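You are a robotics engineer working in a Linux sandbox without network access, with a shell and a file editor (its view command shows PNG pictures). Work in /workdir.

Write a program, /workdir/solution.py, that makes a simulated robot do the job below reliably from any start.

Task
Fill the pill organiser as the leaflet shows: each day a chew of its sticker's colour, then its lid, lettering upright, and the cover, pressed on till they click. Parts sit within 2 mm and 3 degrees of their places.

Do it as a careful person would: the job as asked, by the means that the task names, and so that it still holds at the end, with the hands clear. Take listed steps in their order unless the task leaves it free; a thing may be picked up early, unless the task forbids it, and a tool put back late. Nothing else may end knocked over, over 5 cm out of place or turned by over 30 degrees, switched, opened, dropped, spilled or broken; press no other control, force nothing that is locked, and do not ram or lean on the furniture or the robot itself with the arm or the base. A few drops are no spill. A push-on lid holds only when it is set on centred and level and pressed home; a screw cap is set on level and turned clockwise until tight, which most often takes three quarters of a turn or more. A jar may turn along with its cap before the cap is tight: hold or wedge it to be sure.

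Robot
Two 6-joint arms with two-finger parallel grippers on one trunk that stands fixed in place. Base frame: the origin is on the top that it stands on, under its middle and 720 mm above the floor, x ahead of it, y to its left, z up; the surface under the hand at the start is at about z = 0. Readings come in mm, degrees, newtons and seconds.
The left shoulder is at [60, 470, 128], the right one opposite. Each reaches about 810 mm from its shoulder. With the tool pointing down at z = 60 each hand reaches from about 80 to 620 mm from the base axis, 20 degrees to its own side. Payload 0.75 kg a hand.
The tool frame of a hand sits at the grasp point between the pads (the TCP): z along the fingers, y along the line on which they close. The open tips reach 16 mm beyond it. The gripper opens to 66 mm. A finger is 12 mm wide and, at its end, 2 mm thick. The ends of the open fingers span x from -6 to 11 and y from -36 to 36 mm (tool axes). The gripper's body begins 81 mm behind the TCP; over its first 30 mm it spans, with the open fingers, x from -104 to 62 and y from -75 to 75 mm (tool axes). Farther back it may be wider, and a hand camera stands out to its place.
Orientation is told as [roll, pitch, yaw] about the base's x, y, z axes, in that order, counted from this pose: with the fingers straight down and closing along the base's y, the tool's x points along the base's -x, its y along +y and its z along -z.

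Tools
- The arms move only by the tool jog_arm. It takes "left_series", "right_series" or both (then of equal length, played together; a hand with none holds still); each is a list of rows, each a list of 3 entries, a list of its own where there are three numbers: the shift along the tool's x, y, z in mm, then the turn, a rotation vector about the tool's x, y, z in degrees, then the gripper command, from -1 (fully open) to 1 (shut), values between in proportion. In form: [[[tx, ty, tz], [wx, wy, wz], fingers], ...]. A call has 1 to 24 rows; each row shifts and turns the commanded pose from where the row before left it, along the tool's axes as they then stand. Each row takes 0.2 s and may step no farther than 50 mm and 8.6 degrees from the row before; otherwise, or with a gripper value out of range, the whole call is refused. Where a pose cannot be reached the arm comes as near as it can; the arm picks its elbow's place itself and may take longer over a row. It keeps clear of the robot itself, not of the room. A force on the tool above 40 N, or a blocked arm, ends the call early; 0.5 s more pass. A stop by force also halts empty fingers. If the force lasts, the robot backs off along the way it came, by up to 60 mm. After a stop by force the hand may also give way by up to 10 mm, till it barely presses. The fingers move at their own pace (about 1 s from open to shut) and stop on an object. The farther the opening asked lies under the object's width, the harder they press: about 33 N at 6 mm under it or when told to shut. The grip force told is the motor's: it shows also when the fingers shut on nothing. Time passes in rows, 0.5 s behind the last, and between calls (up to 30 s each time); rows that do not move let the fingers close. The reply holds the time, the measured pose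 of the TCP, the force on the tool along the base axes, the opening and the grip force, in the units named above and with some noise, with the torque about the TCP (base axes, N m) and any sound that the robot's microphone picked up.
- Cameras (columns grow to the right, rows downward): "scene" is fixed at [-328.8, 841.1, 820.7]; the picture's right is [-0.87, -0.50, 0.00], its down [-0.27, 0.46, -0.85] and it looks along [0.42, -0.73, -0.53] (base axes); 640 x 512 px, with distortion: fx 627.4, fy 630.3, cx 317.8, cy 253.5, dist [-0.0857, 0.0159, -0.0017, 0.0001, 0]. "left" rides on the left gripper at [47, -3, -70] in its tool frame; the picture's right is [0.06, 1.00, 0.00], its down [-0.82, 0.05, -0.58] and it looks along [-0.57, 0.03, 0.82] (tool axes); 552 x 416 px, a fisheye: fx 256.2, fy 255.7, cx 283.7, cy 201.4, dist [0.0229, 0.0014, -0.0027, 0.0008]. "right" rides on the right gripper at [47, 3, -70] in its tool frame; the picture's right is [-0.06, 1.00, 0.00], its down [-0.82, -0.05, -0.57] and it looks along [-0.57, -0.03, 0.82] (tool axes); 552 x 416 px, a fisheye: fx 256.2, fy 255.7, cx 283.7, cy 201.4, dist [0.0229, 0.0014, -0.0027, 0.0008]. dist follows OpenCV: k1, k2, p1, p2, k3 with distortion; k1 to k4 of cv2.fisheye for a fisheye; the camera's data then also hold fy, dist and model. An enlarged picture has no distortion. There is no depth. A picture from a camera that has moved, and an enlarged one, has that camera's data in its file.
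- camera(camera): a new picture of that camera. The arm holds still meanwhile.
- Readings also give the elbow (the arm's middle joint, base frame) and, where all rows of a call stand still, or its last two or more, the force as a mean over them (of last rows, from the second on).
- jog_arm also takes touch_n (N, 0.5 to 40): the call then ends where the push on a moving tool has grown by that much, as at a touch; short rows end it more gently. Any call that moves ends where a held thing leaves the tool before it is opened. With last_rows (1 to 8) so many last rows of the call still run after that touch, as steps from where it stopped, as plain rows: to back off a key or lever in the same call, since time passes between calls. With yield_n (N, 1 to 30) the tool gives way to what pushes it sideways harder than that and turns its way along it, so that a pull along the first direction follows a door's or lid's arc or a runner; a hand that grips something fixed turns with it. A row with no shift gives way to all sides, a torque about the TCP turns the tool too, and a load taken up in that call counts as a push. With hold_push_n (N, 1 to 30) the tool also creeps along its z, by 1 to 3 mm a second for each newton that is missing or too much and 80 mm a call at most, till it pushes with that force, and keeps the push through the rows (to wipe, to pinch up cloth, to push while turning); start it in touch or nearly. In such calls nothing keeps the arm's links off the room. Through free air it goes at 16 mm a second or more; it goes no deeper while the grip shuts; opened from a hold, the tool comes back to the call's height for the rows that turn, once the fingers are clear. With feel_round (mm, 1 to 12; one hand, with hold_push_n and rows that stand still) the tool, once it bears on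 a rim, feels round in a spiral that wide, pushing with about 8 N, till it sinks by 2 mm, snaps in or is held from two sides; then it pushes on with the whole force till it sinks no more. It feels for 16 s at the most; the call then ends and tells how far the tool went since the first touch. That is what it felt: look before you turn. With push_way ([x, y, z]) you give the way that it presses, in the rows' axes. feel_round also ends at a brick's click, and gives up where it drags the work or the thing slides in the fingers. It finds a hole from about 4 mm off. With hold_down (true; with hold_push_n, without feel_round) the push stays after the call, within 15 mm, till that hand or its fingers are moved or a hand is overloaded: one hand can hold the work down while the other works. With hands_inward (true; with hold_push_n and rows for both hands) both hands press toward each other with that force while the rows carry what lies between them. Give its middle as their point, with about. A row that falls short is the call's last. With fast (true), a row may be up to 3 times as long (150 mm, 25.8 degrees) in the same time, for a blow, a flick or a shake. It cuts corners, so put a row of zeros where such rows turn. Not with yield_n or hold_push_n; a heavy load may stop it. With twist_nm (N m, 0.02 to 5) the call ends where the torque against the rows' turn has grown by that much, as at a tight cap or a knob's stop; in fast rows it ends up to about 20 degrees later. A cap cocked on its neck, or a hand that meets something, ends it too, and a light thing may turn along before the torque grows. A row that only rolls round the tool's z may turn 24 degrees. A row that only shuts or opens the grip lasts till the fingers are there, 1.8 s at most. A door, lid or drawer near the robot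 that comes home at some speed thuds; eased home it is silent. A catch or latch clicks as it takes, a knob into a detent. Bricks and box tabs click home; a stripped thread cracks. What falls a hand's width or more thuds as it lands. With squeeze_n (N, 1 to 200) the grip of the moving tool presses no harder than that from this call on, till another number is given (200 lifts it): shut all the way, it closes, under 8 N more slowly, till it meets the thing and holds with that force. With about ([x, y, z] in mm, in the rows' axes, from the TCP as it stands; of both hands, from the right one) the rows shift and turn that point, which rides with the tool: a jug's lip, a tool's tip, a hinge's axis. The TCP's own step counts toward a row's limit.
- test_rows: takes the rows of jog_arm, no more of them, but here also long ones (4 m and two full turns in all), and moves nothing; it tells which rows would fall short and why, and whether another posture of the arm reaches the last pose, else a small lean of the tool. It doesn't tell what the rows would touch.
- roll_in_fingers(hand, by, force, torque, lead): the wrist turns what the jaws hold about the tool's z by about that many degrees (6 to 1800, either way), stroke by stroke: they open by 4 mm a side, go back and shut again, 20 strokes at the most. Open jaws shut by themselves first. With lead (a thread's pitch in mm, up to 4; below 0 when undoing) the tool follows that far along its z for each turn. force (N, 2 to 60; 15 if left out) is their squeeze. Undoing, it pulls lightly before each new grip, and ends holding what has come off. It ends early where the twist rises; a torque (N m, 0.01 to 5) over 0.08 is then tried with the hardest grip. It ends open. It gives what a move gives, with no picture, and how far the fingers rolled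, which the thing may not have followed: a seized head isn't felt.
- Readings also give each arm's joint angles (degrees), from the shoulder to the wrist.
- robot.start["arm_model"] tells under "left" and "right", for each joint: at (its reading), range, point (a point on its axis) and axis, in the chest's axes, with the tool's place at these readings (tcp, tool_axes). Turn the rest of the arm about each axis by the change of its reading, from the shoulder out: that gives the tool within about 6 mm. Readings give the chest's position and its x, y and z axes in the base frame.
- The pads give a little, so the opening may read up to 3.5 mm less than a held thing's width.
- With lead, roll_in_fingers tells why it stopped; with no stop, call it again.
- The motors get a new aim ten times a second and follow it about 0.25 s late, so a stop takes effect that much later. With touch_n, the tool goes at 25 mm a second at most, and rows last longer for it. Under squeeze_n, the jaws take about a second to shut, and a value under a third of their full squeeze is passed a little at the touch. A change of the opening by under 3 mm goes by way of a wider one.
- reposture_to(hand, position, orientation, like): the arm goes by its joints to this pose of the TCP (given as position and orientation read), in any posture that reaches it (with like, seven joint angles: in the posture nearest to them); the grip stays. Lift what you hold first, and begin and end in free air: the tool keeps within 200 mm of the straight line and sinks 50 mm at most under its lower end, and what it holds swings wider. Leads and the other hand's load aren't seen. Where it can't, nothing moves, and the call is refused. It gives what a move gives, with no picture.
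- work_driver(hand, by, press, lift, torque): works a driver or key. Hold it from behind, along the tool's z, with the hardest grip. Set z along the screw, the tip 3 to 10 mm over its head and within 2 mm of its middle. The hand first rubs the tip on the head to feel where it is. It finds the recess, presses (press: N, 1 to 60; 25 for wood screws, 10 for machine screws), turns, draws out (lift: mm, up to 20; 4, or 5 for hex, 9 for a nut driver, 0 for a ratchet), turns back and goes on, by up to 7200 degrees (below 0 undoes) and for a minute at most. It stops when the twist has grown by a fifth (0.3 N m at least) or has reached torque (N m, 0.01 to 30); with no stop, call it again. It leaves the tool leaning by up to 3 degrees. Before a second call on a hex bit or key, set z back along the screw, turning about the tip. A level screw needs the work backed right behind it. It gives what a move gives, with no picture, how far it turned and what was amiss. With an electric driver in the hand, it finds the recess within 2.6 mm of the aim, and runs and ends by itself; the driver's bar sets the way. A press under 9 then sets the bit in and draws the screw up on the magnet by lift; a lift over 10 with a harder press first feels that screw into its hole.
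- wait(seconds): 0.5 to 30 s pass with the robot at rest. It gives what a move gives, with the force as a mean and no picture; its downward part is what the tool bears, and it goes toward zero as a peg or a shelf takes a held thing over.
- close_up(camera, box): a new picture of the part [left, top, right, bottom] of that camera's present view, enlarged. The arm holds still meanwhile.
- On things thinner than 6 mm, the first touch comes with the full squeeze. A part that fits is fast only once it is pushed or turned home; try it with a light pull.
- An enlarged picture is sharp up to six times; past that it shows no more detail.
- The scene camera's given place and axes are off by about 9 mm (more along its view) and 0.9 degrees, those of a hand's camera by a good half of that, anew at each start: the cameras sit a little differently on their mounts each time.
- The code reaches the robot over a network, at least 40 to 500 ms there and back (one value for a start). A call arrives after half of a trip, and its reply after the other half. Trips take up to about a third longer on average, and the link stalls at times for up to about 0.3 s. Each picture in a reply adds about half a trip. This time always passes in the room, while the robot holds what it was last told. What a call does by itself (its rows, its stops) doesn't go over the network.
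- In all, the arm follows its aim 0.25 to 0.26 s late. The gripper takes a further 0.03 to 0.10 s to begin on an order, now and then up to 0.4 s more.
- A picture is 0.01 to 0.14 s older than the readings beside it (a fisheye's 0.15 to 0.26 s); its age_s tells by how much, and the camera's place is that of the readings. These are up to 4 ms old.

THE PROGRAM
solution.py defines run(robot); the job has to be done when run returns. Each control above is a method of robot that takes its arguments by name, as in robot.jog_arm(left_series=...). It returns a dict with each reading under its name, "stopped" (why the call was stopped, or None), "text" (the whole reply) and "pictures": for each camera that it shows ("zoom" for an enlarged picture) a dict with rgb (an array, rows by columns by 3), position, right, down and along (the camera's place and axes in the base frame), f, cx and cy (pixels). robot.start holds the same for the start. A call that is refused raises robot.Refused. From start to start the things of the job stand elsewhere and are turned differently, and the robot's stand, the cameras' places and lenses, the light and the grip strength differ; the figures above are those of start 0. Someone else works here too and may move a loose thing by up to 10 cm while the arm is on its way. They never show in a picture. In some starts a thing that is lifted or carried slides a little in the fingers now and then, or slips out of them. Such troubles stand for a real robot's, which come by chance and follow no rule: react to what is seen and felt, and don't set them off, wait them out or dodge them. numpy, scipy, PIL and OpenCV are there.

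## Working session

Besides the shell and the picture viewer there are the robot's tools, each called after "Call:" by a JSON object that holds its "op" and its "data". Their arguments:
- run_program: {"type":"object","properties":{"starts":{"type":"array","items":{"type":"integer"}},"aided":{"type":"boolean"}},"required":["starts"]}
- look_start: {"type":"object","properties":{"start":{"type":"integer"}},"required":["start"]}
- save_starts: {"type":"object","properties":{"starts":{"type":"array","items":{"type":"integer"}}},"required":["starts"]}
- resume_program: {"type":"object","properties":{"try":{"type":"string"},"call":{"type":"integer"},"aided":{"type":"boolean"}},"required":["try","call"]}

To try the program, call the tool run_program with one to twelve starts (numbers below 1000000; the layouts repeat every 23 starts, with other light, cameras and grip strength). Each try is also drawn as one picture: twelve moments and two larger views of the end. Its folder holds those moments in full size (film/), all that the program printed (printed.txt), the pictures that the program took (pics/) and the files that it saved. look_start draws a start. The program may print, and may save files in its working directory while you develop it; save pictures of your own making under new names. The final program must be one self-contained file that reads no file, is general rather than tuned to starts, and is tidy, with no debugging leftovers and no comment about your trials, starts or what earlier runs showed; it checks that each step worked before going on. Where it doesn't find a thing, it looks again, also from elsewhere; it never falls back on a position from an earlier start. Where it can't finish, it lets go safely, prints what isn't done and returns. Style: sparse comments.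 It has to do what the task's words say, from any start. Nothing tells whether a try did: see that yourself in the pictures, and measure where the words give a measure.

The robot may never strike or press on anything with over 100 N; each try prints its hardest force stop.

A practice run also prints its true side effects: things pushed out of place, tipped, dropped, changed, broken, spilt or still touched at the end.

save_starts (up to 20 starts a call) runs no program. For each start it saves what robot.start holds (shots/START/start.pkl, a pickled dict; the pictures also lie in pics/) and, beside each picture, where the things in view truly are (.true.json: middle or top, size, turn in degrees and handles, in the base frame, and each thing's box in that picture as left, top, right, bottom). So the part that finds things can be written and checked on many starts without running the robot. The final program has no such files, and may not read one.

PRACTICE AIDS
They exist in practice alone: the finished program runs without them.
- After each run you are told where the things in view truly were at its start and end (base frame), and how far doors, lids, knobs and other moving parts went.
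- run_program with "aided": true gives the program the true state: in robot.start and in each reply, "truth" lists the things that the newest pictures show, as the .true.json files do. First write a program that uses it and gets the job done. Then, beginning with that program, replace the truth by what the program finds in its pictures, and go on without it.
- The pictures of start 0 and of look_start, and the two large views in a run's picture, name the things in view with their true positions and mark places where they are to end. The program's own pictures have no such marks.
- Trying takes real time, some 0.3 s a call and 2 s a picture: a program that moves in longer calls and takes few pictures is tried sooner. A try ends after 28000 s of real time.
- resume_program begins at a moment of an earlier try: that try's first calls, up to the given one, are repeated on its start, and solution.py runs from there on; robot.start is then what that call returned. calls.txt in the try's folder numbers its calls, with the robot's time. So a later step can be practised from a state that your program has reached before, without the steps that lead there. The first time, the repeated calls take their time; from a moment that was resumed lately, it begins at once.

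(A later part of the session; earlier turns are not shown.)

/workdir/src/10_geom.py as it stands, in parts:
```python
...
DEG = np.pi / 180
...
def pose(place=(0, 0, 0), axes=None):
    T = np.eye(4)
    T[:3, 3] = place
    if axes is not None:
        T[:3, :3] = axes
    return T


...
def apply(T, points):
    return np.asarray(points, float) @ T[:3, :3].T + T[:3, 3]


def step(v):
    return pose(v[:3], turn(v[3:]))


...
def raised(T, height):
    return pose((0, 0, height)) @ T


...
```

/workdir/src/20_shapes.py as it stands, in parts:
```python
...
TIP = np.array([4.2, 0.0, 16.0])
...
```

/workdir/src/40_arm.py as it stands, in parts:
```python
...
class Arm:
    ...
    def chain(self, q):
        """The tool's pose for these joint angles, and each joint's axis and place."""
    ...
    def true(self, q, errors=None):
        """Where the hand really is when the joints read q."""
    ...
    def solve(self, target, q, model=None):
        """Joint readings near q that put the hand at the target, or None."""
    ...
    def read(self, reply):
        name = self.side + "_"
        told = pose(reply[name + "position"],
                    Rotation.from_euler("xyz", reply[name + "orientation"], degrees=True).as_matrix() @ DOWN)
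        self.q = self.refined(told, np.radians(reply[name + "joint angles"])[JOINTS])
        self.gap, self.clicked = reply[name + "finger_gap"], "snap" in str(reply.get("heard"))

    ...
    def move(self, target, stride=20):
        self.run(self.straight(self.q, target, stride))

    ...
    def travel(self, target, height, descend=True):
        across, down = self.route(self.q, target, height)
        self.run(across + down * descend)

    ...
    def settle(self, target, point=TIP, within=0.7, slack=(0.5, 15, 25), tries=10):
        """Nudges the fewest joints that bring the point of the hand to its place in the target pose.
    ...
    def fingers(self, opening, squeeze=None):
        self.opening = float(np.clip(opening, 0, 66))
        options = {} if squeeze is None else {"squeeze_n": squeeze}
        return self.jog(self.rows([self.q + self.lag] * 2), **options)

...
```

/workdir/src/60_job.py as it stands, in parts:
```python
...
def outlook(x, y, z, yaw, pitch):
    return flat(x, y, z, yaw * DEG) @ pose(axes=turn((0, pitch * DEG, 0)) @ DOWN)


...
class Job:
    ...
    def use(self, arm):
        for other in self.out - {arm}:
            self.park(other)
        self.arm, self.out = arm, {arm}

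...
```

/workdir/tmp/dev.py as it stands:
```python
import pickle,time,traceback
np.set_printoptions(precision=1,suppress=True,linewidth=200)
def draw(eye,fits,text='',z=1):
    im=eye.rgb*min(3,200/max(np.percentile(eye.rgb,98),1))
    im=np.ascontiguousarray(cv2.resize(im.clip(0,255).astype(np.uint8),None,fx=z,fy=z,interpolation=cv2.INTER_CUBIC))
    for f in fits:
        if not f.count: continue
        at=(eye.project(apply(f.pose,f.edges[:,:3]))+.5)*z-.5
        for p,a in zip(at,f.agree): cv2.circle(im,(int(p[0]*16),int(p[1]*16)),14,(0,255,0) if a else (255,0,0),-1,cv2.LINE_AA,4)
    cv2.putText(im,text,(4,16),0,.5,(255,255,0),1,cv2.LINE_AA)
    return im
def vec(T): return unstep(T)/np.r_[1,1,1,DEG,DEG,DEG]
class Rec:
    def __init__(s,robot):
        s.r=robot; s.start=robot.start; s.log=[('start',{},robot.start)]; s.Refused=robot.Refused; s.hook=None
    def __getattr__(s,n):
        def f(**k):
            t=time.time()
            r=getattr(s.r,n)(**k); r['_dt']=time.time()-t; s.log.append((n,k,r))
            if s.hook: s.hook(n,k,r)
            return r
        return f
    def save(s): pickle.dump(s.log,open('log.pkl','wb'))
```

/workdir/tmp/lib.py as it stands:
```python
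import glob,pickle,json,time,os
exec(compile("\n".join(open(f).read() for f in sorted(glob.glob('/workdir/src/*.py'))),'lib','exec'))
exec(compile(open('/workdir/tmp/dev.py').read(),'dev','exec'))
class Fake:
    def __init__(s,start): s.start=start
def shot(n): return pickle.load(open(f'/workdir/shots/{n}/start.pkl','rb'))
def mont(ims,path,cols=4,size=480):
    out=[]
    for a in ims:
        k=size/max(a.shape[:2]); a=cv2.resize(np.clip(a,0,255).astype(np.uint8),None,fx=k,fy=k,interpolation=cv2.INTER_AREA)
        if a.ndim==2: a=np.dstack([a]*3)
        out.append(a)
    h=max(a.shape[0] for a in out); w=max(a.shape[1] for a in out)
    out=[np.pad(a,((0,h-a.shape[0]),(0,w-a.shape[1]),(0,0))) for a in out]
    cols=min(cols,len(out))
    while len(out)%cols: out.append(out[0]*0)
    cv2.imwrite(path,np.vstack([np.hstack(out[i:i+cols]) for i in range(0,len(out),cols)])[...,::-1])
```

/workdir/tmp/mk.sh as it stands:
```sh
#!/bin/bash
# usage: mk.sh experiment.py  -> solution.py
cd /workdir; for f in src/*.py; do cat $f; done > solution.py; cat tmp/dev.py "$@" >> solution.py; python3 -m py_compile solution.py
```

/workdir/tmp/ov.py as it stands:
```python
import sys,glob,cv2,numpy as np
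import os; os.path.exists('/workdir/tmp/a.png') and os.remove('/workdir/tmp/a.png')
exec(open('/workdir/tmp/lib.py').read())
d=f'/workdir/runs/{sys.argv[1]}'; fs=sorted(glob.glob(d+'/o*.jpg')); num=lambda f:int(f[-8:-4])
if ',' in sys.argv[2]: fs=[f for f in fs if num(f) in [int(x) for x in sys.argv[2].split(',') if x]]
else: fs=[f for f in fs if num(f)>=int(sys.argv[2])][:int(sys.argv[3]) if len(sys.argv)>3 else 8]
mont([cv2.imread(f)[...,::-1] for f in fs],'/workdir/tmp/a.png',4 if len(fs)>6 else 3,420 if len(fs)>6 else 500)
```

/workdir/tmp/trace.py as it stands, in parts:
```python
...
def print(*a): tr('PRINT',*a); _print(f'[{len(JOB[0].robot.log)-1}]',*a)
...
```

View /workdir/runs/016_start0/film.png

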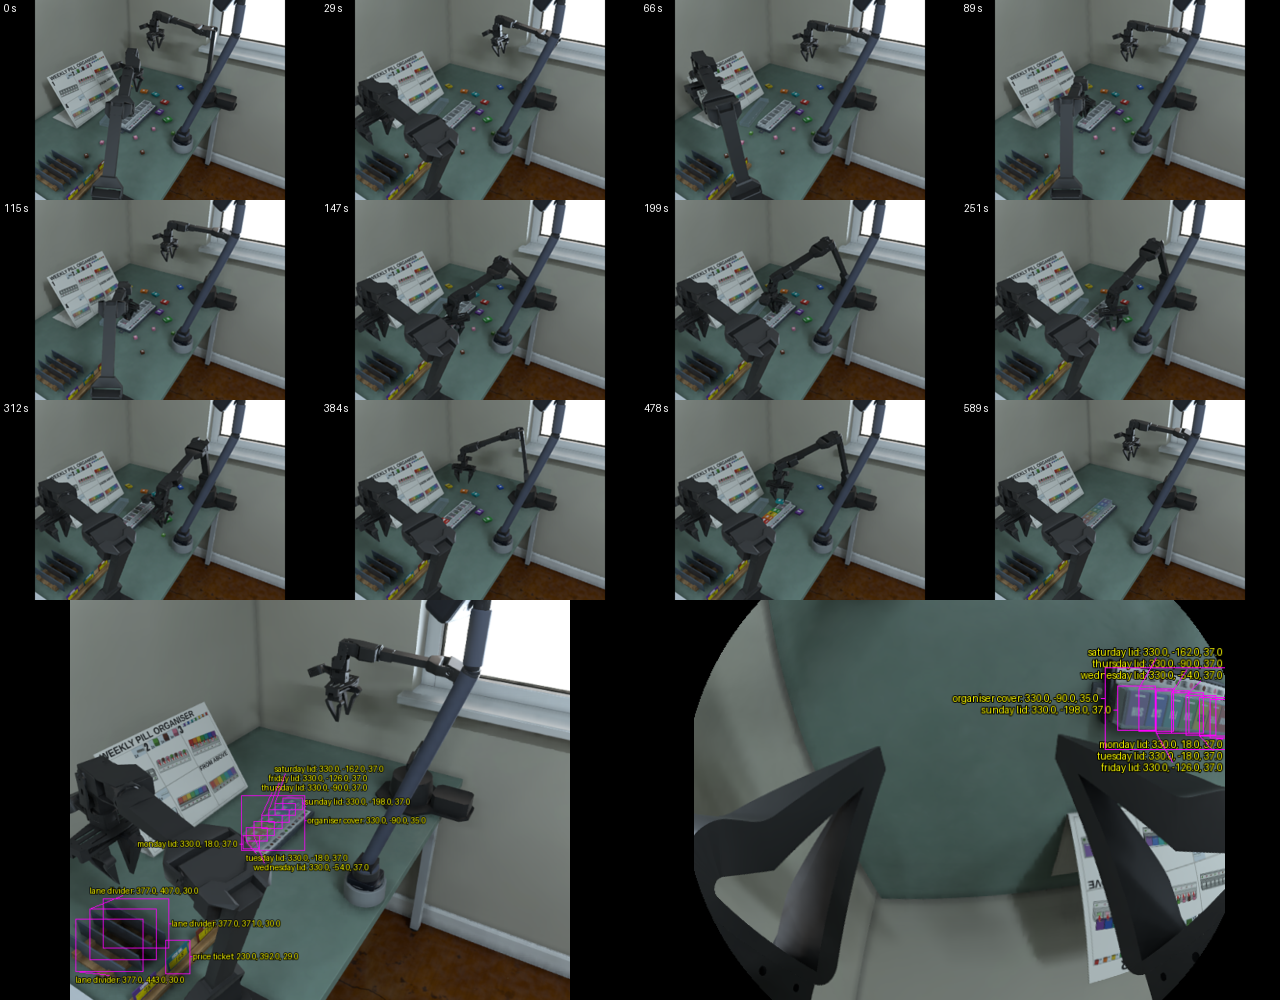

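```bash
cd /workdir && cat > tmp/t21.py <<'E'
import sys,re
for r in sys.argv[1:]:
    L=open(f'/workdir/runs/{r}/trace.txt').read().split('\n')
    for i,l in enumerate(L):
        if 'DONE' in l and 'chew' in l:
            j=i
            while 'PLAN' not in L[j]: j-=1
            B=L[j:i+1]; p=[k for k,b in enumerate(B) if 'pick True' in b][0]
            g=lambda s:re.sub(r'\s+',' ',s[s.rindex('[')+1:s.rindex(']')]).strip()
            m=[b for b in B[p:] if 'measure' in b]; f=[b for b in B if 'fingers' in b]; st=[b for b in B[p:] if 'settle' in b]
            print(l.split()[0],B[0].split()[4][0],''.join(B[0].split()[5:7]),'| grip',g(B[p]),'| meas',m[0].split()[4],g(m[0]),'| set',st[-1].split()[-1],'| mv',' '.join(g(f[-1]).split()[:3]),'|',re.sub(r'\s+',' ',l[l.index('chew')+5:-7]))
E
python3 tmp/t21.py 016_start0 016_start1 016_start12; grep -h fingers runs/016_start1/trace.txt | cut -c1-100 | head -30
```

```text
[51] l (0,0) | grip -0.5 0. -0.4 0. -0.1 0. | meas 0.99 0.2 0. 0.3 0.1 0. 0.3 | set 0.69 | mv 0.2 -0.1 -0.3 | 0 [ 0. -0.1 0.9 -0.1 -0.1 0.4] truth [ 0. 0. 16.] yaw 0
[81] l (0,0) | grip 0.1 0. 0.5 0. -0.3 0. | meas 0.94 -0.7 0.1 1.7 -0.1 -0.7 0.1 | set 0.45 | mv -0.5 0.4 -0.2 | 1 [ 0. 1.6 -0.3 -0. 0. -0.9] truth [-1. 0. 16.] yaw -1
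[118] r (0,0) | grip -1.2 0. -0.8 0. 0.8 0. | meas 1.00 0.5 0. -0.5 -0.3 -0.5 0.1 | set 0.47 | mv 1. 0.7 -0.2 | 2 [ 0.5 0.6 -0.5 -0.1 0. 0. ] truth [-0. 0. 16.] yaw 0
[146] r (0,0) | grip -0.3 0. -0.6 0. -0.1 0. | meas 0.97 -0.2 0.2 1.9 -0.1 0.9 -0.1 | set 0.6 | mv 0. 0.6 0.3 | 3 [ 1.3 -0.3 -0.4 -0.1 -0. -1.3] truth [ 1. 1. 16.] yaw -1
[173] r (0,8) | grip -0.3 0. -0.5 0. -0.1 0. | meas 0.80 0.4 -0.1 1.8 -0.1 -2.2 -0.1 | set 0.58 | mv 0. 0. -0.2 | 4 [-1.8 -0.3 -0.1 -0.2 -0. 5.3] truth [ 1. -3. 16.] yaw 0
[199] r (0,0) | grip -0.1 0. 0.6 0. 0.5 0. | meas 1.00 -0.4 0. 0.8 -0.1 -1.1 0. | set 0.63 | mv 0.2 -0.2 0.5 | 5 [-0.4 -0.1 -0.5 -0.1 0. -0.4] truth [ 0. -1. 16.] yaw 0
[240] r (0,0) | grip -0.1 0. -1.3 0. -0.1 0. | meas 0.95 0. -0. 1.9 0.2 -1.9 -0.3 | set 0.59 | mv 0.2 -0. 0.2 | 6 [ 3. 0.8 -0.5 -0.1 -0. -0.8] truth [-1. 2. 16.] yaw -1
[59] l (0,0) | grip 0.1 0. 1.2 0. -1. 0. | meas 0.97 0. 0.1 0.1 0.6 -0. -0.1 | set 0.62 | mv -0. -1.1 0.5 | 0 [ 0.3 -0.9 -0.2 -0. 0. 1. ] truth [-1. 0. 16.] yaw 1
[97] l (0,0) | grip -0. 0. 0.2 0. 0.4 0. | meas 0.87 -0.6 0.2 -3.4 0. -0.8 0.1 | set 1.52 | mv -0.5 0.5 0.2 | 1 [-1.5 -1.8 -0.6 -0. 0. -1. ] truth [-2. 2. 16.] yaw 0
[122] r (0,0) | grip -0.5 0. -0.1 0. -0.2 0. | meas 0.84 -0. 0.1 -1.5 0.3 -1.3 -0.4 | set 0.63 | mv -0.3 0.2 -0.9 | 2 [ 1.3 -0.3 -0.1 0.1 -0. 0.1] truth [ 0. 1. 16.] yaw 0
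[148] l (0,-15) | grip 0. 0. -0.7 0. -0.1 0. | meas 0.97 -0.8 0.4 1. 0.2 -0.4 0.1 | set 0.67 | mv -0.1 0.1 -0.7 | 3 [-1.4 -0.4 0.4 -0. 0. -0.5] truth [ 0. 1. 16.] yaw 0
[203] r (0,0) | grip -0.1 0. -1.1 0. -0.1 0. | meas 0.80 2.3 0.1 -0.1 0.1 -0.8 0.1 | set 0.67 | mv 0. 0.1 -0.2 | 4 [-2. -0.6 -0.7 0. 0. -2.2] truth [ 0. 2. 16.] yaw -2
[232] r (0,8) | grip 0.1 0. -0.8 0. -0.2 0. | meas 0.77 0.6 -0.1 3.3 -0. -0.9 -0.3 | set 0.66 | mv -0.2 -0.3 -0.5 | 5 [-0.1 -0.5 -0.7 -0. -0. -0. ] truth [ 1. -1. 16.] yaw 0
[294] r (0,0) | grip 0.1 0. -0.7 0. -0.1 0. | meas 0.94 -0.4 -0. -0.1 -0.3 -1.6 0.1 | set 0.65 | mv 0.7 -0.8 -0.1 | 6 [-0. -1.7 0.5 -0.1 -0. -0.3] truth [-1. -1. 16.] yaw -1
[50] l (0,0) | grip -0.2 0. -0.1 0. -0.1 0. | meas 1.00 2.8 0.1 1.9 -0.2 0.2 0.3 | set 0.49 | mv 0. 0.4 0. | 0 [ 0.1 0.5 -0.2 -0.1 -0. -0.3] truth [-1. 0. 16.] yaw 0
[77] l (0,0) | grip 0.2 0. -0.4 0. 0.4 0. | meas 1.00 0.2 -0.1 -0.5 0.5 -0.4 -0.3 | set 0.62 | mv 0.1 -0.4 1.8 | 1 [-1.6 -0.6 0.4 0.1 -0. -0.8] truth [-1. 2. 16.] yaw 0
[106] l (0,0) | grip 0. 0. -1.3 0. -0.5 0. | meas 1.00 -0.1 0.1 1.6 -0.2 0.4 0.1 | set 0.62 | mv 1.4 -0.5 -2.4 | 2 [ 1.3 -0.6 -0.3 -0.1 0.1 1.4] truth [ 1. 0. 16.] yaw 1
[134] r (0,0) | grip 0.5 0. -0.3 0. -0.1 0. | meas 0.90 0.2 0.2 -0.4 0. 0.3 -0.1 | set 0.39 | mv 1. 1.7 -0.5 | 3 [ 0.1 0. -0.1 -0.1 0. -0.1] truth [ 0. 0. 16.] yaw 0
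[153] r (0,0) | grip -0. 0. 0.8 0. -0.1 0. | meas 1.00 -0.4 0. 3.3 -0. -2.4 -0.3 | set 0.68 | mv -0.1 0.8 1.8 | 4 [-1. 0.8 0.4 -0. 0. 0.8] truth [-1. -0. 16.] yaw 1
[49]   fingers 0.0 gap 17.7 moved [-0.1 -0.8  0.5  0.3 -0.  -0. ] elbow 81
[56]   fingers 21.0 gap 20.7 moved [-0.  -1.1  0.5  0.3 -0.  -0. ] elbow 61
[75]   fingers 0.0 gap 17.6 moved [-1.1  0.3 -2.2 -0.  -0.5 -0.1] elbow 91
[94]   fingers 20.9 gap 20.6 moved [-0.5  0.5  0.2 -0.1 -0.2  0.2] elbow 49
[111]   fingers 0.0 gap 17.7 moved [-0.3  0.1 -0.9  0.1 -0.2 -0.1] elbow 56
[119]   fingers 21.0 gap 20.7 moved [-0.3  0.2 -0.9 -0.  -0.2  0.1] elbow 74
[133]   fingers 0.0 gap 17.5 moved [-0.5 -0.5  1.   0.2 -0.1 -0.1] elbow 119
[145]   fingers 20.8 gap 20.5 moved [-0.1  0.1 -0.7  0.   0.   0. ] elbow 37
[166]   fingers 0.0 gap 17.5 moved [-0.8  1.1 -1.7 -0.3 -0.2  0. ] elbow 42
[173]   fingers 32.0 gap 31.5 moved [-0.  -0.   0.1 -0.  -0.  -0. ] elbow 72
[188]   fingers 0.0 gap 17.6 moved [ 1.1 -0.2  1.8  0.3  0.2 -0.3] elbow 83
[200]   fingers 20.9 gap 20.6 moved [ 0.   0.1 -0.2 -0.   0.  -0.1] elbow 95
[213]   fingers 0.0 gap 17.7 moved [-0.1 -1.6  2.1  0.4  0.2  0.1] elbow 36
[229]   fingers 21.0 gap 20.7 moved [-0.2 -0.3 -0.5  0.1 -0.1 -0. ] elbow 95
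[253]   fingers 0.0 gap 17.5 moved [-1.6 -0.8  0.1  0.3 -0.3 -0. ] elbow 96
[258]   fingers 32.0 gap 31.5 moved [-2.   0.2  0.3  0.2 -0.  -0. ] elbow 71
[273]   fingers 0.0 gap 17.6 moved [ 0.   0.1  0.2 -0.   0.   0. ] elbow 83
[291]   fingers 20.9 gap 20.6 moved [ 0.7 -0.8 -0.1  0.1  0.2 -0.1] elbow 111
[304]   fingers 0.0 gap 47.0 moved [-0.2 -0.6  0.4 -0.1 -0.1  0. ] elbow 89
[311]   fingers 60.0 gap 60.0 moved [-0.4 -0.4 -0.4  0.1 -0.2  0.1] elbow 52
[335]   fingers 0.0 gap 47.0 moved [-0.5 -0.2  0.9  0.2 -0.2  0.3] elbow 141
[344]   fingers 60.0 gap 60.0 moved [-0.  -0.3  0.5  0.1 -0.1  0. ] elbow 63
[361]   fingers 0.0 gap 47.0 moved [-0.9  0.4 -0.3 -0.1 -0.  -0.5] elbow 119
[375]   fingers 60.0 gap 60.0 moved [-0.4 -0.4  0.6  0.1 -0.1  0. ] elbow 77
[391]   fingers 0.0 gap 47.0 moved [-1.4 -1.  -1.4  0.2 -0.4 -0.2] elbow 119
[400]   fingers 60.0 gap 60.0 moved [ 0.1 -0.2 -0.   0.1  0.1  0. ] elbow 85
[414]   fingers 0.0 gap 47.0 moved [-0.7 -0.3  1.4 -0.  -0.   0. ] elbow 109
[422]   fingers 60.0 gap 60.0 moved [-0.4  0.3 -0.1 -0.1 -0.1 -0. ] elbow 94
[440]   fingers 0.0 gap 0.0 moved [ 0.2 -0.5 -0.8 -0.  -0.2  0.4] elbow 143
[441]   fingers 4.0 gap 4.0 moved [-0.2  0.2 -0.1 -0.1 -0.  -0.1] elbow 143
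```

```bash
cd /workdir && awk '/DONE pink chew 5/{p=1} /DONE green chew 6/{print; exit} p' runs/016_start0/trace.txt | cut -c1-130; python3 tmp/ov.py 016_start0 153,164,166,173,$(awk '/DONE pink chew 5/{p=1;next} /DONE green chew 6/{exit} p' runs/016_start0/trace.txt | grep -E "measure|org" | sed 's/\].*//;s/\[//' | uniq | tail -4 | tr '\n' ',')
```

```text
[199] DONE pink chew 5 [-0.4 -0.1 -0.5 -0.1  0.  -0.4] truth [ 0. -1. 16.] yaw 0 tilt 0
[199] PLAN green chew left (0, 0) [356.2 106.4  13. ] -> [120. -20.   0.   0.]
[205]   measure green chew 1.00 124 [ 0.3  0.5 -0.  -0.7  0.9 -0.5]
[207]   measure green chew 1.00 124 [-0.3 -0.  -0.3 -0.2  0.1 -0.5]
[208]   settle 1.02
[213]   settle 0.6
[214]   fingers 0.0 gap 17.7 moved [-0.2 -0.3 -0.9  0.1 -0.  -0. ] elbow 86
[214]   pick True green chew 17.7 [0.5 0.  0.2 0.  0.3 0. ]
[216]   measure green chew 1.00 78 [ 0.2  0.1 -0.6 -0.3 -0.3 -0.2]
[217]   settle 0.58
[218]   fingers 32.0 gap 31.6 moved [-0.1 -0.6 -0.   0.2  0.  -0.1] elbow 78
[220] PLAN green chew right (0, 0) [120.2 -19.5  -0.2] -> [ 336.8 -194.9    9.    90.3]
[227]   measure green chew 1.00 124 [-0.1  0.3 -0.  -0.1  0.2  0.7]
[229]   measure green chew 1.00 124 [-0.1 -0.2  0.   0.1 -0.2 -0.9]
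[230]   settle 0.88
[231]   settle 0.69
[232]   fingers 0.0 gap 17.5 moved [ 0.5 -0.4  1.5 -0.1 -0.1  0.2] elbow 91
[232]   pick True green chew 17.5 [-0.1  0.  -1.3  0.  -0.1  0. ]
[234]   measure green chew 0.95 77 [ 0.  -0.   1.9  0.2 -1.9 -0.3]
[234]   org True 0.81 189 [ 0.6 -0.3 -0.1 -0.1 -0.1 -0.1]
[234]   on seat [ 2.2  1.  33.6  1.  -2.5  0.2]
[236]   org True 0.73 192 [-0.5 -0.   0.3  0.1  0.   0.1]
[236]   on seat [-0.1  0.6  4.5  0.   0.4 -0.3]
[236]   settle 0.59
[237]   fingers 20.8 gap 20.6 moved [ 0.2 -0.   0.2  0.   0.   0. ] elbow 106
[240]   org True 0.94 240 [0.1 0.1 0.1 0.  0.  0. ]
[240]   measure green chew 0.83 93 [ 3.   0.8 -0.5 -0.1 -0.  -0.8]
[240] DONE green chew 6 [ 3.   0.8 -0.5 -0.1 -0.  -0.8] truth [-1.  2. 16.] yaw -1 tilt 0
```

View /workdir/tmp/a.png

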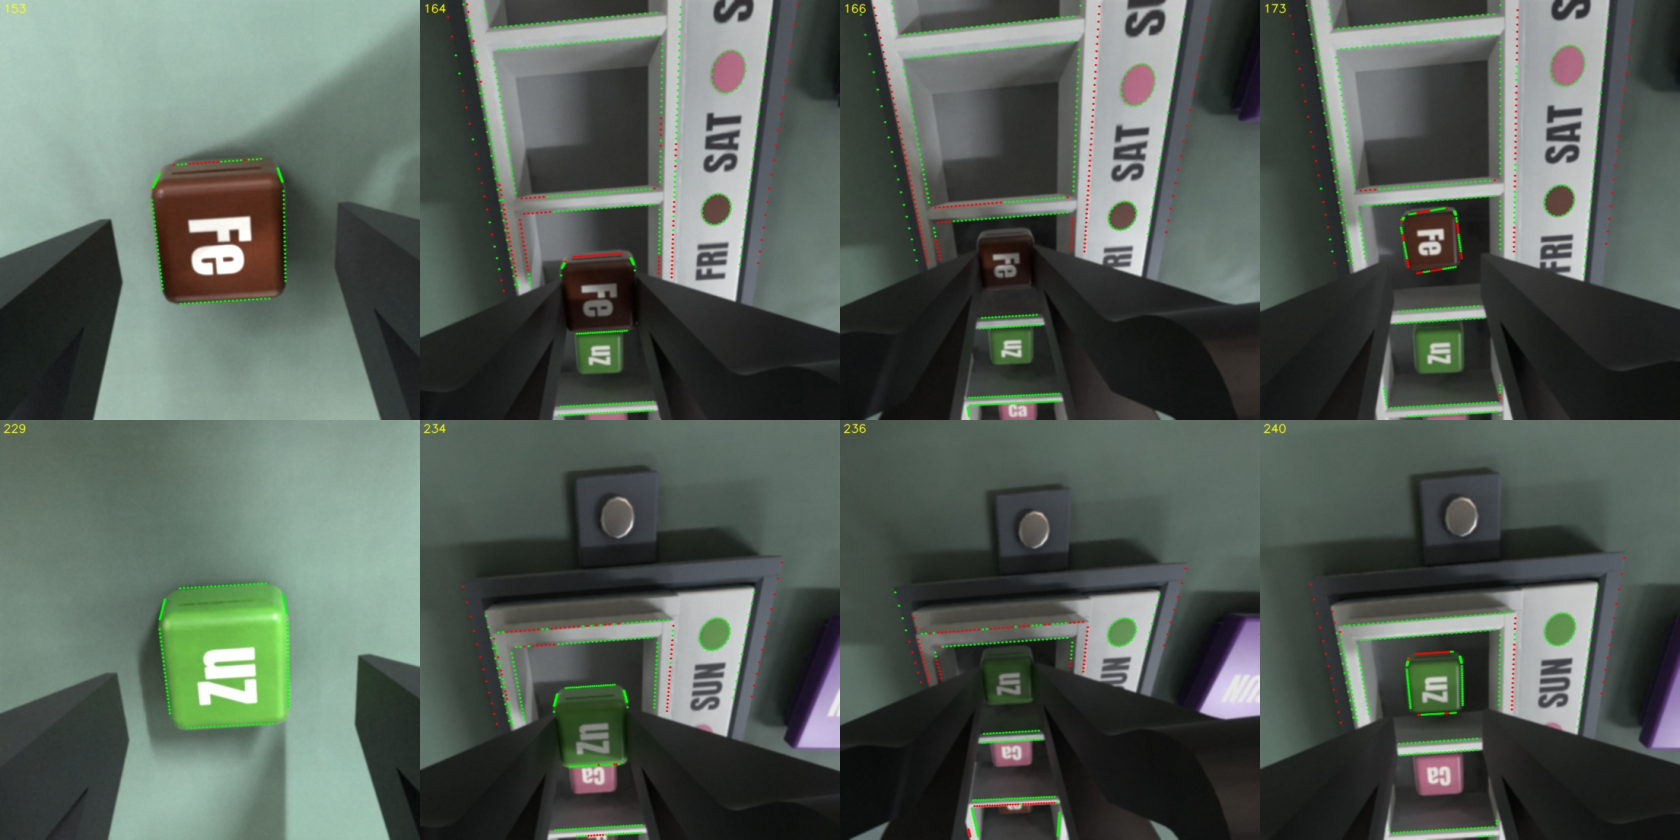

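```bash
cd /workdir && cat > tmp/e5.py <<'E'
def run(robot):
    R=Rec(robot); job=Job(R); rng=np.random.default_rng(1)
    def mv(arm,f):
        h=apply(arm.hand,TIP); q=arm.q; f(); d=apply(arm.hand,TIP)-h; return f'{np.hypot(*d[:2]):.1f}/{d[2]:.1f}'
    for arm,spots in zip(job.arms,([(330,-160,90),(330,20,-90)],[(330,20,-90),(280,-30,90)])):
        job.use(arm)
        for x,y,yaw in spots:
            T=outlook(x,y,100,yaw,0); arm.opening=32; arm.travel(T,100)
            for mode in('zero','fing','wait'):
                T2=pose((*rng.normal(0,2,2),0))@T; arm.move(raised(T2,10)); arm.move(T2); n=len(R.log); s=arm.settle(T2); n=len(R.log)-n
                if mode=='zero': res=[mv(arm,lambda:arm.fingers(32)) for _ in range(4)]
                if mode=='fing': res=[mv(arm,lambda:arm.fingers(o,4.5)) for o in(18,32,18,32)]
                if mode=='wait': res=[mv(arm,lambda:arm.read(R.wait(seconds=1))) for _ in range(3)]+[mv(arm,lambda:arm.fingers(32))]
                print(arm.side[0],y,mode,n,f'{s:.1f}',' '.join(res))
    R.save()
E
tmp/mk.sh tmp/e5.py
```

```text
(no output)
```

Call:
{"op": "run_program", "data": {"starts": [1,12], "aided": true}}

```text
start 1: the program ran to its end; ended at 232 s after 144 calls; force stops 0; side effects: none; picture: runs/017_start1/film.png
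truly, at the start (base frame, mm): calcium chew middle [414.0, 141.0, 7.0], turned 129.0 degrees; iron chew middle [479.0, 79.0, 7.0], turned -35.0 degrees; calcium chew middle [250.0, 106.0, 7.0], turned 116.0 degrees; zinc chew middle [328.0, 137.0, 7.0], turned -13.0 degrees; iron chew middle [298.0, 89.0, 7.0], turned 137.0 degrees; calcium chew middle [164.0, 64.0, 7.0], turned -97.0 degrees; zinc chew middle [284.0, 249.0, 7.0], turned -161.0 degrees; monday lid middle [516.0, -401.0, 8.0], turned 30.0 degrees; tuesday lid middle [203.0, -277.0, 8.0], turned 90.0 degrees; wednesday lid middle [403.0, -488.0, 8.0], turned -127.0 degrees; thursday lid middle [366.0, -322.0, 8.0], turned 23.0 degrees; friday lid middle [122.0, -92.0, 8.0], turned -55.0 degrees; saturday lid middle [264.0, -370.0, 8.0], turned -128.0 degrees; sunday lid middle [187.0, -446.0, 8.0], turned -122.0 degrees; organiser cover middle [463.0, -138.0, 13.0], turned -82.0 degrees; pill organiser middle [318.0, -90.0, 20.0], turned -90.0 degrees
truly, at the end (base frame, mm): calcium chew middle [414.0, 141.0, 7.0], turned 129.0 degrees; iron chew middle [479.0, 79.0, 7.0], turned -35.0 degrees; calcium chew middle [250.0, 106.0, 7.0], turned 116.0 degrees; zinc chew middle [328.0, 137.0, 7.0], turned -13.0 degrees; iron chew middle [298.0, 89.0, 7.0], turned 137.0 degrees; calcium chew middle [164.0, 64.0, 7.0], turned -97.0 degrees; zinc chew middle [284.0, 249.0, 7.0], turned -161.0 degrees; monday lid middle [516.0, -401.0, 8.0], turned 30.0 degrees; tuesday lid middle [203.0, -277.0, 8.0], turned 90.0 degrees; wednesday lid middle [403.0, -488.0, 8.0], turned -127.0 degrees; thursday lid middle [366.0, -322.0, 8.0], turned 23.0 degrees; friday lid middle [122.0, -92.0, 8.0], turned -55.0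 degrees; saturday lid middle [264.0, -370.0, 8.0], turned -128.0 degrees; sunday lid middle [187.0, -446.0, 8.0], turned -122.0 degrees; organiser cover middle [463.0, -138.0, 13.0], turned -82.0 degrees; pill organiser middle [318.0, -90.0, 20.0], turned -90.0 degrees
r -160 zero 6 0.3 0.3/0.7 0.2/0.3 0.1/0.3 0.1/0.3
r -160 fing 6 0.6 1.5/1.2 0.5/0.3 0.9/0.2 0.4/0.3
r -160 wait 1 0.5 0.3/-0.4 0.4/-0.5 0.3/-0.3 0.2/-0.2
r 20 zero 4 0.6 0.2/2.0 0.1/0.4 0.3/0.5 0.0/0.4
r 20 fing 10 1.2 1.3/-2.4 0.6/1.7 0.3/-1.7 0.0/0.2
r 20 wait 2 0.4 0.4/0.6 0.1/0.5 0.2/0.4 0.1/0.3
l 20 zero 3 0.6 0.1/0.2 0.1/0.3 0.2/0.1 0.1/0.2
l 20 fing 7 0.3 0.1/0.3 0.2/0.1 0.3/0.5 0.1/0.2
l 20 wait 7 0.7 1.0/-1.3 0.1/0.4 0.1/0.4 0.0/0.2
l -30 zero 1 0.5 0.7/-0.9 0.1/-0.0 0.1/-0.1 0.0/-0.1
l -30 fing 10 1.0 0.5/0.7 0.2/0.4 0.4/-1.3 0.8/0.6
l -30 wait 7 0.6 0.1/0.3 0.0/0.4 0.1/0.2 0.1/0.2

start 12: the program ran to its end; ended at 161 s after 119 calls; force stops 0; side effects: none; picture: runs/017_start12/film.png
truly, at the start (base frame, mm): calcium chew middle [485.0, -35.0, 7.0], turned -35.0 degrees; iron chew middle [231.0, -191.0, 7.0], turned -112.0 degrees; calcium chew middle [479.0, 150.0, 7.0], turned 156.0 degrees; zinc chew middle [259.0, 152.0, 7.0], turned 116.0 degrees; iron chew middle [392.0, 125.0, 7.0], turned 86.0 degrees; calcium chew middle [186.0, 159.0, 7.0], turned -52.0 degrees; zinc chew middle [178.0, -117.0, 7.0], turned -145.0 degrees; monday lid middle [354.0, -439.0, 8.0], turned 15.0 degrees; tuesday lid middle [193.0, -461.0, 8.0], turned -69.0 degrees; wednesday lid middle [48.0, -275.0, 8.0], turned -40.0 degrees; thursday lid middle [195.0, -369.0, 8.0], turned 37.0 degrees; friday lid middle [411.0, -392.0, 8.0], turned -1.0 degrees; saturday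 lid middle [395.0, -305.0, 8.0], turned -14.0 degrees; sunday lid middle [164.0, -258.0, 8.0], turned -28.0 degrees; organiser cover middle [424.0, -82.0, 13.0], turned -90.0 degrees; pill organiser middle [318.0, -90.0, 20.0], turned -90.0 degrees
truly, at the end (base frame, mm): calcium chew middle [485.0, -35.0, 7.0], turned -35.0 degrees; iron chew middle [231.0, -191.0, 7.0], turned -112.0 degrees; calcium chew middle [479.0, 150.0, 7.0], turned 156.0 degrees; zinc chew middle [259.0, 152.0, 7.0], turned 116.0 degrees; iron chew middle [392.0, 125.0, 7.0], turned 86.0 degrees; calcium chew middle [186.0, 159.0, 7.0], turned -52.0 degrees; zinc chew middle [178.0, -117.0, 7.0], turned -145.0 degrees; monday lid middle [354.0, -439.0, 8.0], turned 15.0 degrees; tuesday lid middle [193.0, -461.0, 8.0], turned -69.0 degrees; wednesday lid middle [48.0, -275.0, 8.0], turned -40.0 degrees; thursday lid middle [195.0, -369.0, 8.0], turned 37.0 degrees; friday lid middle [411.0, -392.0, 8.0], turned -1.0 degrees; saturday lid middle [395.0, -305.0, 8.0], turned -14.0 degrees; sunday lid middle [164.0, -258.0, 8.0], turned -28.0 degrees; organiser cover middle [424.0, -82.0, 13.0], turned -90.0 degrees; pill organiser middle [318.0, -90.0, 20.0], turned -90.0 degrees
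r -160 zero 3 0.7 0.3/0.9 0.1/0.0 0.1/0.0 0.1/0.0
r -160 fing 10 1.2 0.3/0.1 0.0/0.1 0.1/0.2 0.1/0.1
r -160 wait 5 0.5 0.2/-0.0 0.2/0.0 0.1/0.1 0.1/0.0
r 20 zero 0 0.7 0.1/-0.2 0.0/-0.2 0.1/-0.1 0.2/-0.2
r 20 fing 10 1.7 0.1/0.2 0.0/0.1 0.3/0.3 0.0/0.1
r 20 wait 2 0.5 0.3/0.4 0.1/0.5 0.3/0.8 0.1/0.3
l 20 zero 1 0.6 0.8/0.3 0.4/0.4 0.1/0.5 0.0/0.4
l 20 fing 1 0.5 0.1/0.4 0.8/-0.2 0.1/-0.0 0.0/-0.0
l 20 wait 3 0.5 1.4/-0.0 0.1/0.3 0.2/0.3 0.1/0.2
l -30 zero 2 0.5 0.1/0.1 0.1/0.2 0.1/0.2 0.2/0.1
l -30 fing 0 0.5 0.7/-3.6 0.5/1.0 0.5/-1.0 0.2/0.5
l -30 wait 2 0.5 0.0/0.5 0.3/0.3 0.1/0.5 0.3/0.5
```

```bash
cd /workdir && cat > tmp/t22.py <<'E'
exec(open('/workdir/tmp/lib.py').read())
import sys
np.set_printoptions(precision=2,sign=' ',floatmode='fixed')
log=pickle.load(open(f'runs/{sys.argv[1]}/log.pkl','rb')); arms={s:Arm(Fake(log[0][2]),s) for s in('left','right')}
cmd={s:a.q.copy() for s,a in arms.items()}; s='right'; t0=0
for i,(n,k,r) in enumerate(log[1:int(sys.argv[3])],1):
    if n not in('jog_arm','wait'): continue
    if n=='jog_arm': s='left' if 'left_series' in k else 'right'
    a=arms[s]; T=a.chain(cmd[s])[0]; q0=a.q; c0=cmd[s]; rows=k.get(s+'_series',[])
    for row in rows:
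        T=T@step(np.r_[row[0],np.radians(row[1])]); cmd[s]=a.solve(T,cmd[s],lambda q:a.chain(q)[0])
    a.read(r)
    if r['stopped']: cmd[s]=a.q.copy()
    f=lambda v:' '.join(f'{int(round(x/DEG*100)):4d}' for x in np.clip(v,-9.99*DEG,9.99*DEG))
    if i>=int(sys.argv[2]): print(f'{i:3d} {len(rows):2d} {r["clock"]-t0:.1f} g{a.gap:.0f} |',f(cmd[s]-c0),'|',f(a.q-q0),'|',f(cmd[s]-a.q))
    t0=r['clock']
E
python3 tmp/t22.py 017_start1 3 76
```

```text
  3  4 1.8 g32 |  -57 -202 -174   91  177  -33 |  -48  -64  -84   65  108  -70 |  -25 -110  -23   67    4  -26
  4  4 1.7 g32 |   56  188  135  -41 -176   80 |   17   48   86  -10 -170   21 |   14   29   26   36   -3   33
  5  1 1.1 g32 |    7    0    0    0   52   16 |   10    9   13   -4   28   62 |   11   20   13   40   21  -13
  6  1 1.1 g32 |   -1 -135    0    1  -59  -81 |    6   -2    4    7   -8  -77 |    4 -112   10   34  -29  -17
  7  1 1.1 g32 |    0  -14    0  -17  -23   76 |    4  -30   -7   -4  -20   35 |    0  -96   17   21  -32   24
  8  1 1.1 g32 |    1  152   -1  -20    1   18 |   -5    0   32   -3  -61   46 |    6   56  -17    5   29   -4
  9  1 1.2 g32 |    0    0    0   -8   56  -70 |    7   21    3  -46   58   -7 |   -1   36  -19   43   27  -67
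 10  1 1.2 g32 |   19 -161    1    1  -66   -1 |   12  -20   -5   -4  -32  -27 |    6 -105  -14   48   -7  -41
 11  2 1.3 g32 |    0    0    0    0    0    0 |    4  -10    1   -1   -5   -5 |    2  -95  -15   49   -2  -36
 12  2 1.3 g32 |    0    0    0    0    0    0 |    1    2   -8    0    6    1 |    1  -97   -6   49   -9  -36
 13  2 1.3 g32 |    0    0    0    0    0    0 |   -1  -10    9   -1  -12   -1 |    3  -86  -15   50    3  -35
 14  2 1.3 g32 |    0    0    0    0    0    0 |    0    0   -7    0    6    0 |    3  -87   -9   50   -3  -35
 15  4 1.7 g32 | -100  -69 -131   88  245  -47 |  -61  -64  -84   65  200  -34 |  -36  -92  -56   74   42  -48
 16  4 1.8 g32 |   -3  196  185  -39 -189  -15 |  -27   82   80    9 -141  -40 |  -11   22   49   26   -6  -23
 17  1 1.3 g32 |   42    0    0    0   67    0 |    2    7   33   -5   10  -16 |   29   15   16   30   50   -6
 18  1 1.1 g32 |   11 -153   -2   -1  -50   75 |   20  -41    8   -8   12   63 |   20  -97    7   37  -12    6
 19  1 1.1 g32 |    0    0    0    0  -31  -58 |   -6   -4  -10    7    7  -38 |   26  -93   17   31  -50  -14
 20  1 1.2 g32 |    1  151   -2    0  -25    0 |   28   37    3   -8  -46    1 |   -1   20   12   39  -29  -16
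 21  1 1.2 g32 |   -1 -141    1  -59   -1   91 |    2   -2   -7  -47  -16   68 |   -4 -119   20   27  -13    8
 22  1 1.0 g32 |    0   -9    0    0   80  -42 |    2  -14   -5  -21   41   -1 |   -6 -114   24   48   26  -33
 23  2 2.5 g19 |    0    0    0    0    0    0 |   -1  -20    4    9   36    6 |   -5  -94   20   39  -10  -39
 24  2 1.5 g32 |    0    0    0    0    0    0 |    0   -3   -2   -1   -9    0 |   -5  -91   21   40   -1  -39
 25  2 1.9 g19 |    0    0    0    0    0    0 |    0   -1   -3  -22   12  -13 |   -4  -90   24   62  -13  -27
 26  2 1.6 g32 |    0    0    0    0    0    0 |    0   -4   -1    8   11    7 |   -4  -87   25   54  -24  -33
 27  4 1.7 g32 |  -35  148 -237  107  128  -29 |  -16   38 -185   87   99  -25 |  -23   24  -27   74    5  -37
 28  4 1.7 g32 |   44   41  178  -48 -189   -5 |   20   48   77   -9 -146    3 |    0   16   73   35  -38  -45
 29  1 1.2 g32 |    0   20    0  -22   94    0 |    2   23    7  -25   56  -20 |   -1   14   66   37   -1  -25
 30  0 1.9 g32 |    0    0    0    0    0    0 |    3    2    5   -7    0   -4 |   -5   11   61   44   -1  -21
 31  0 1.9 g32 |    0    0    0    0    0    0 |    1    6    2    1    6    1 |   -6    6   59   43   -7  -22
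 32  0 1.9 g32 |    0    0    0    0    0    0 |    0   -3   10    0   -7    0 |   -6    8   49   43    0  -22
 33  2 1.3 g32 |    0    0    0    0    0    0 |    3    3   -1   -7    5    5 |   -9    5   50   50   -5  -28
 34 24 5.7 g32 |  999  999 -999   51  999  999 |  999  999 -999   45  999  999 |    8  -16   14   56  -10   15
 35  7 2.3 g32 |  157  208 -195   -9 -134  999 |  165  379 -349  -11  -52  999 |   -1 -187  169   58  -92   17
 36  4 1.7 g32 |    4   -6 -221    4  222   16 |    0   -6 -114    2  179    0 |    3 -187   62   59  -50   33
 37  4 1.8 g32 |    6  -15  223    1 -240   14 |    6   -2   88   -2 -167   56 |    4 -200  197   62 -123   -9
 38  1 1.1 g32 |    0    1   54    0  -14  -71 |    8   -6   51    0  -22  -62 |   -4 -193  200   63 -115  -18
 39  1 1.1 g32 |    0    0   17  -50    0   53 |    1   -3  136  -20  -77   30 |   -5 -190   81   33  -38    5
 40  1 1.3 g32 |   -1  -60   -1    0  -20    0 |    1  -13    8  -18   -3    1 |   -7 -236   72   50  -55    4
 41  1 1.1 g32 |   15  -44    1    0  -24    0 |    1  -38  -36    7    0    1 |    8 -243  110   43  -79    4
 42  2 1.3 g32 |    0    0    0    0    0    0 |    9  -21    0  -22   -3    8 |   -1 -222  109   65  -76   -4
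 43  2 1.4 g32 |    0    0    0    0    0    0 |   -1   -7    5    5   -7   -1 |    0 -215  104   60  -69   -3
 44  2 1.4 g32 |    0    0    0    0    0    0 |    3    2  -13    0   10    3 |   -2 -217  117   60  -79   -6
 45  2 1.3 g32 |    0    0    0    0    0    0 |    1  -15   19   -4  -17    1 |   -4 -202   97   64  -62   -8
 46  4 1.8 g32 |  -73  253 -396   89  343  -60 |  -35  116 -404   75  339  -52 |  -42  -64  105   78  -58  -15
 47  4 1.7 g32 |   -5 -137  337  -52 -278   35 |  -16  -14  353  -24 -296    2 |  -31 -188   89   51  -40   18
 48  1 1.2 g32 |    0  -28    0   59    0    0 |  -15  -10    7   53   10    6 |  -16 -206   82   57  -50   11
 49  1 1.3 g32 |    0  -23    0   14  -14  -35 |    0    0   -9    0    9    0 |  -16 -228   91   70  -72  -25
 50  1 1.1 g32 |    0  -18    1   14  -15  -18 |    0  -38    5    8  -41    0 |  -16 -209   87   76  -46  -42
 51  1 1.1 g32 |    0    0   29    7    0  -17 |    0   -1  -19    4   33  -40 |  -16 -207  134   79  -79  -20
 52  1 1.2 g32 |    0    1   44    0  -35   37 |    0   -2   29    0  -27   10 |  -16 -204  149   79  -87    8
 53  1 1.1 g32 |    0    0   22    0  -14    0 |   -2   -1    9    5  -16    8 |  -13 -202  163   74  -85    0
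 54  1 1.2 g32 |    0    0   16    0    0    0 |    3  -11   61   -1  -28   12 |  -16 -192  117   75  -57  -12
 55  1 1.1 g32 |    0  -10    0    0   -9    0 |    0   -5    3    0    2    0 |  -16 -197  114   75  -67  -12
 56  1 1.3 g32 |    0   -8    0    0  -13    0 |   -2    1  -72    6   39   -1 |  -14 -206  186   70 -120  -11
 57  1 1.3 g32 |    0    1   47    0  -33    0 |    1   -8   35   -4  -40    0 |  -15 -197  198   73 -112  -11
 58  2 1.9 g19 |    0    0    0    0    0    0 |   -1    7   32   12    0   -1 |  -14 -204  165   62 -112  -10
 59  2 1.5 g32 |    0    0    0    0    0    0 |   -1   -7  -19    1    5   -1 |  -13 -197  184   61 -117  -10
 60  2 2.7 g18 |    0    0    0    0    0    0 |    3   -8   47    0  -40    2 |  -15 -189  137   61  -77  -12
 61  2 1.5 g32 |    0    0    0    0    0    0 |   -2   -9   13    5  -12   -2 |  -14 -180  124   56  -65  -10
 62  4 1.8 g32 |   66  236 -470 -104  406   27 |   46  107 -422  -75  388   15 |    7  -51   76   27  -47    2
 63  4 1.7 g32 |  -42 -134  279   -7 -262    7 |  -17  -10  278  -27 -260    1 |  -18 -175   77   47  -49    7
 64  1 1.1 g32 |    0  -26    0   57    0    0 |   -5    3  -20   45   19  -14 |  -13 -204   98   60  -68   20
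 65  1 1.1 g32 |    0  -16    0    0   -8    0 |    0   -2  -39    1   18   20 |  -13 -218  137   59  -93    0
 66  0 1.9 g32 |    0    0    0    0    0    0 |   -3    0  -12    5    2   -3 |  -10 -218  149   54  -95    3
 67  0 2.0 g32 |    0    0    0    0    0    0 |   -3   -8    6    5   -6   -2 |   -7 -210  143   49  -90    6
 68  0 1.9 g32 |    0    0    0    0    0    0 |    2   -7    5   -9   -2    1 |   -9 -203  138   58  -87    4
 69  2 1.3 g32 |    0    0    0    0    0    0 |   -1   -7    7    5   -8   -1 |   -8 -197  132   53  -79    5
 70 22 5.4 g32 | -999 -999  999   -1  236 -999 | -999 -999  999   77  153 -999 |   11  -21   -2  -25    4   12
 71 20 4.9 g32 |  999  999 -999  -38 -999 -999 |  999  999 -999 -101 -974 -999 |    4   26   63  -23  -42  -12
 72  4 1.8 g32 |    1 -296  -85   62  141   -2 |    0 -125  -27   39  106   -4 |    4 -146    5    0   -6  -10
 73  4 1.7 g32 |    0  -14  205  -43 -208   44 |    0  -17  103  -28 -136    2 |    4 -142  107  -16  -78   32
 74  1 1.1 g32 |    8    0   43    0  -36    8 |   -1   -2   80   -2  -56   -1 |   13 -140   70  -14  -58   41
 75  1 1.3 g32 |    9  -17    0    0  -16    9 |    5   -7   13  -21  -29   58 |   17 -149   57    6  -46   -7
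```

```bash
cd /workdir && cat tmp/rp.py; ls runs/003_start6 runs/004_start14 runs/004_start14/pics | head -40; ls start0 start0/pics; python3 -c "
import json;print(json.dumps(json.load(open('shots/1/pics/000_scene.true.json')))[:1500])" 2>/dev/null || ls shots/1 shots/1/pics
```

```text
# replays a run with the present sources and dumps its pictures with their fits
exec(open('/workdir/tmp/lib.py').read())
exec(open('/workdir/tmp/trace.py').read())
import sys
class Done(BaseException): pass
class Replay:
    Refused=KeyError
    def __init__(s,log,n): s.L=log[:n]; s.start=log[0][2]; s.log=[log[0]]
    def __getattr__(s,n):
        def f(**k):
            if len(s.log)>=len(s.L) or s.L[len(s.log)][0]!=n: raise Done
            s.log.append(s.L[len(s.log)]); return s.log[-1][2]
        return f
R=Replay(pickle.load(open(f'runs/{sys.argv[1]}/log.pkl','rb')),int(sys.argv[2]))
_m=Job.measure
def m(s,eye,part,place,*a,**k):
    r=_m(s,eye,part,place,*a,**k); eye.part=(part.kind.name,part.name,r.guess,r.pose,s.held is not None); return r
Job.measure=m
try: _run(R)
except Done: pass
_print(len(R.log))
out=[]
for e in EYES:
    o=getattr(e,'fits',{}).get('organiser_edges')
    out.append(dict(n=e.n,white=e.arm.white,place=e.place,blockers=e.blockers,part=getattr(e,'part',None),org=o.pose if o and o.share>.6 else None,picture=list(R.log[e.n][2]['pictures'].values())[0],truth=R.log[e.n][2].get('truth')))
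pickle.dump(out,open(f'runs/{sys.argv[1]}/eyes.pkl','wb'))
runs/003_start6:
pics

runs/004_start14:
calls.txt
film
film.png
pics
printed.txt
solution.py
z_chews.png
z_leaf.png
z_leaf2.png
z_leaf3.png
z_leaf4.png
z_leaf5.png
z_leaf6.png
z_left.png
z_left2.png
z_lids.png
z_org.png
z_org1.png

runs/004_start14/pics:
000_left.json
000_left.png
000_right.json
000_right.png
000_scene.json
000_scene.png
001_zoom.json
001_zoom.png
002_zoom.json
002_zoom.png
003_zoom.json
003_zoom.png
004_zoom.json
004_zoom.png
005_zoom.json
005_zoom.png
start0:
pics

start0/pics:
000_left.json
000_left.png
000_right.json
000_right.png
000_scene.json
000_scene.png
{"time_s": 0.0, "things": [{"name": "calcium chew", "centre": [414.0, 141.0, 7.0], "size": [18.0, 18.0, 14.0], "yaw": 129.0, "tilt": 0, "foot_top_z": [0.0, 14.0], "box": [130, 365, 147, 380]}, {"name": "iron chew", "centre": [479.0, 79.0, 7.0], "size": [18.0, 18.0, 14.0], "yaw": -35.0, "tilt": 0, "foot_top_z": [0.0, 14.0], "box": [141, 337, 154, 351]}, {"name": "calcium chew", "centre": [250.0, 106.0, 7.0], "size": [18.0, 18.0, 14.0], "yaw": 116.0, "tilt": 0, "foot_top_z": [0.0, 14.0], "box": [237, 393, 255, 410]}, {"name": "zinc chew", "centre": [328.0, 137.0, 7.0], "size": [18.0, 18.0, 14.0], "yaw": -13.0, "tilt": 0, "foot_top_z": [0.0, 14.0], "box": [174, 383, 193, 400]}, {"name": "iron chew", "centre": [298.0, 89.0, 7.0], "size": [18.0, 18.0, 14.0], "yaw": 137.0, "tilt": 0, "foot_top_z": [0.0, 14.0], "box": [221, 377, 235, 393]}, {"name": "calcium chew", "centre": [164.0, 64.0, 7.0], "size": [18.0, 18.0, 14.0], "yaw": -97.0, "tilt": 0, "foot_top_z": [0.0, 14.0], "box": [313, 401, 333, 421]}, {"name": "zinc chew", "centre": [284.0, 249.0, 7.0], "size": [18.0, 18.0, 14.0], "yaw": -161.0, "tilt": 0, "foot_top_z": [0.0, 14.0], "box": [117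, 433, 141, 448]}, {"name": "monday lid", "centre": [516.0, -401.0, 8.0], "size": [34.0, 48.0, 15.0], "yaw": 30.0, "tilt": 0, "foot_top_z": [0.0, 15.0], "box": [319, 256, 338, 270]}, {"name": "tuesday lid", "centre": [203.0, -277.0, 8.0], "size": [34.0, 48.0, 15.0], "yaw": 90.0, "tilt": 0, "foot_top_z": [0.0, 15.0], "box": [416, 306, 452, 327
```

```bash
cd /workdir && python3 - <<'E'
exec(open('/workdir/tmp/lib.py').read())
ims=[cv2.imread(f'runs/004_start14/z_leaf{k}.png')[...,::-1] for k in ('','2','3','4','5','6')]
print([i.shape for i in ims]); mont(ims,'tmp/a.png',3,600)
E
for r in 016_start0 016_start1 016_start12; do python3 tmp/rp.py $r 1000; done
```

```text
[(512, 640, 3), (512, 640, 3), (512, 640, 3), (512, 640, 3), (512, 640, 3), (512, 640, 3)]
[250] the Monday lid was missed
447
[440] the Saturday lid was missed
[475] Stopped: too many tries
477
[158] the right arm does not reach
[159] Stopped: the right arm does not reach
162
```

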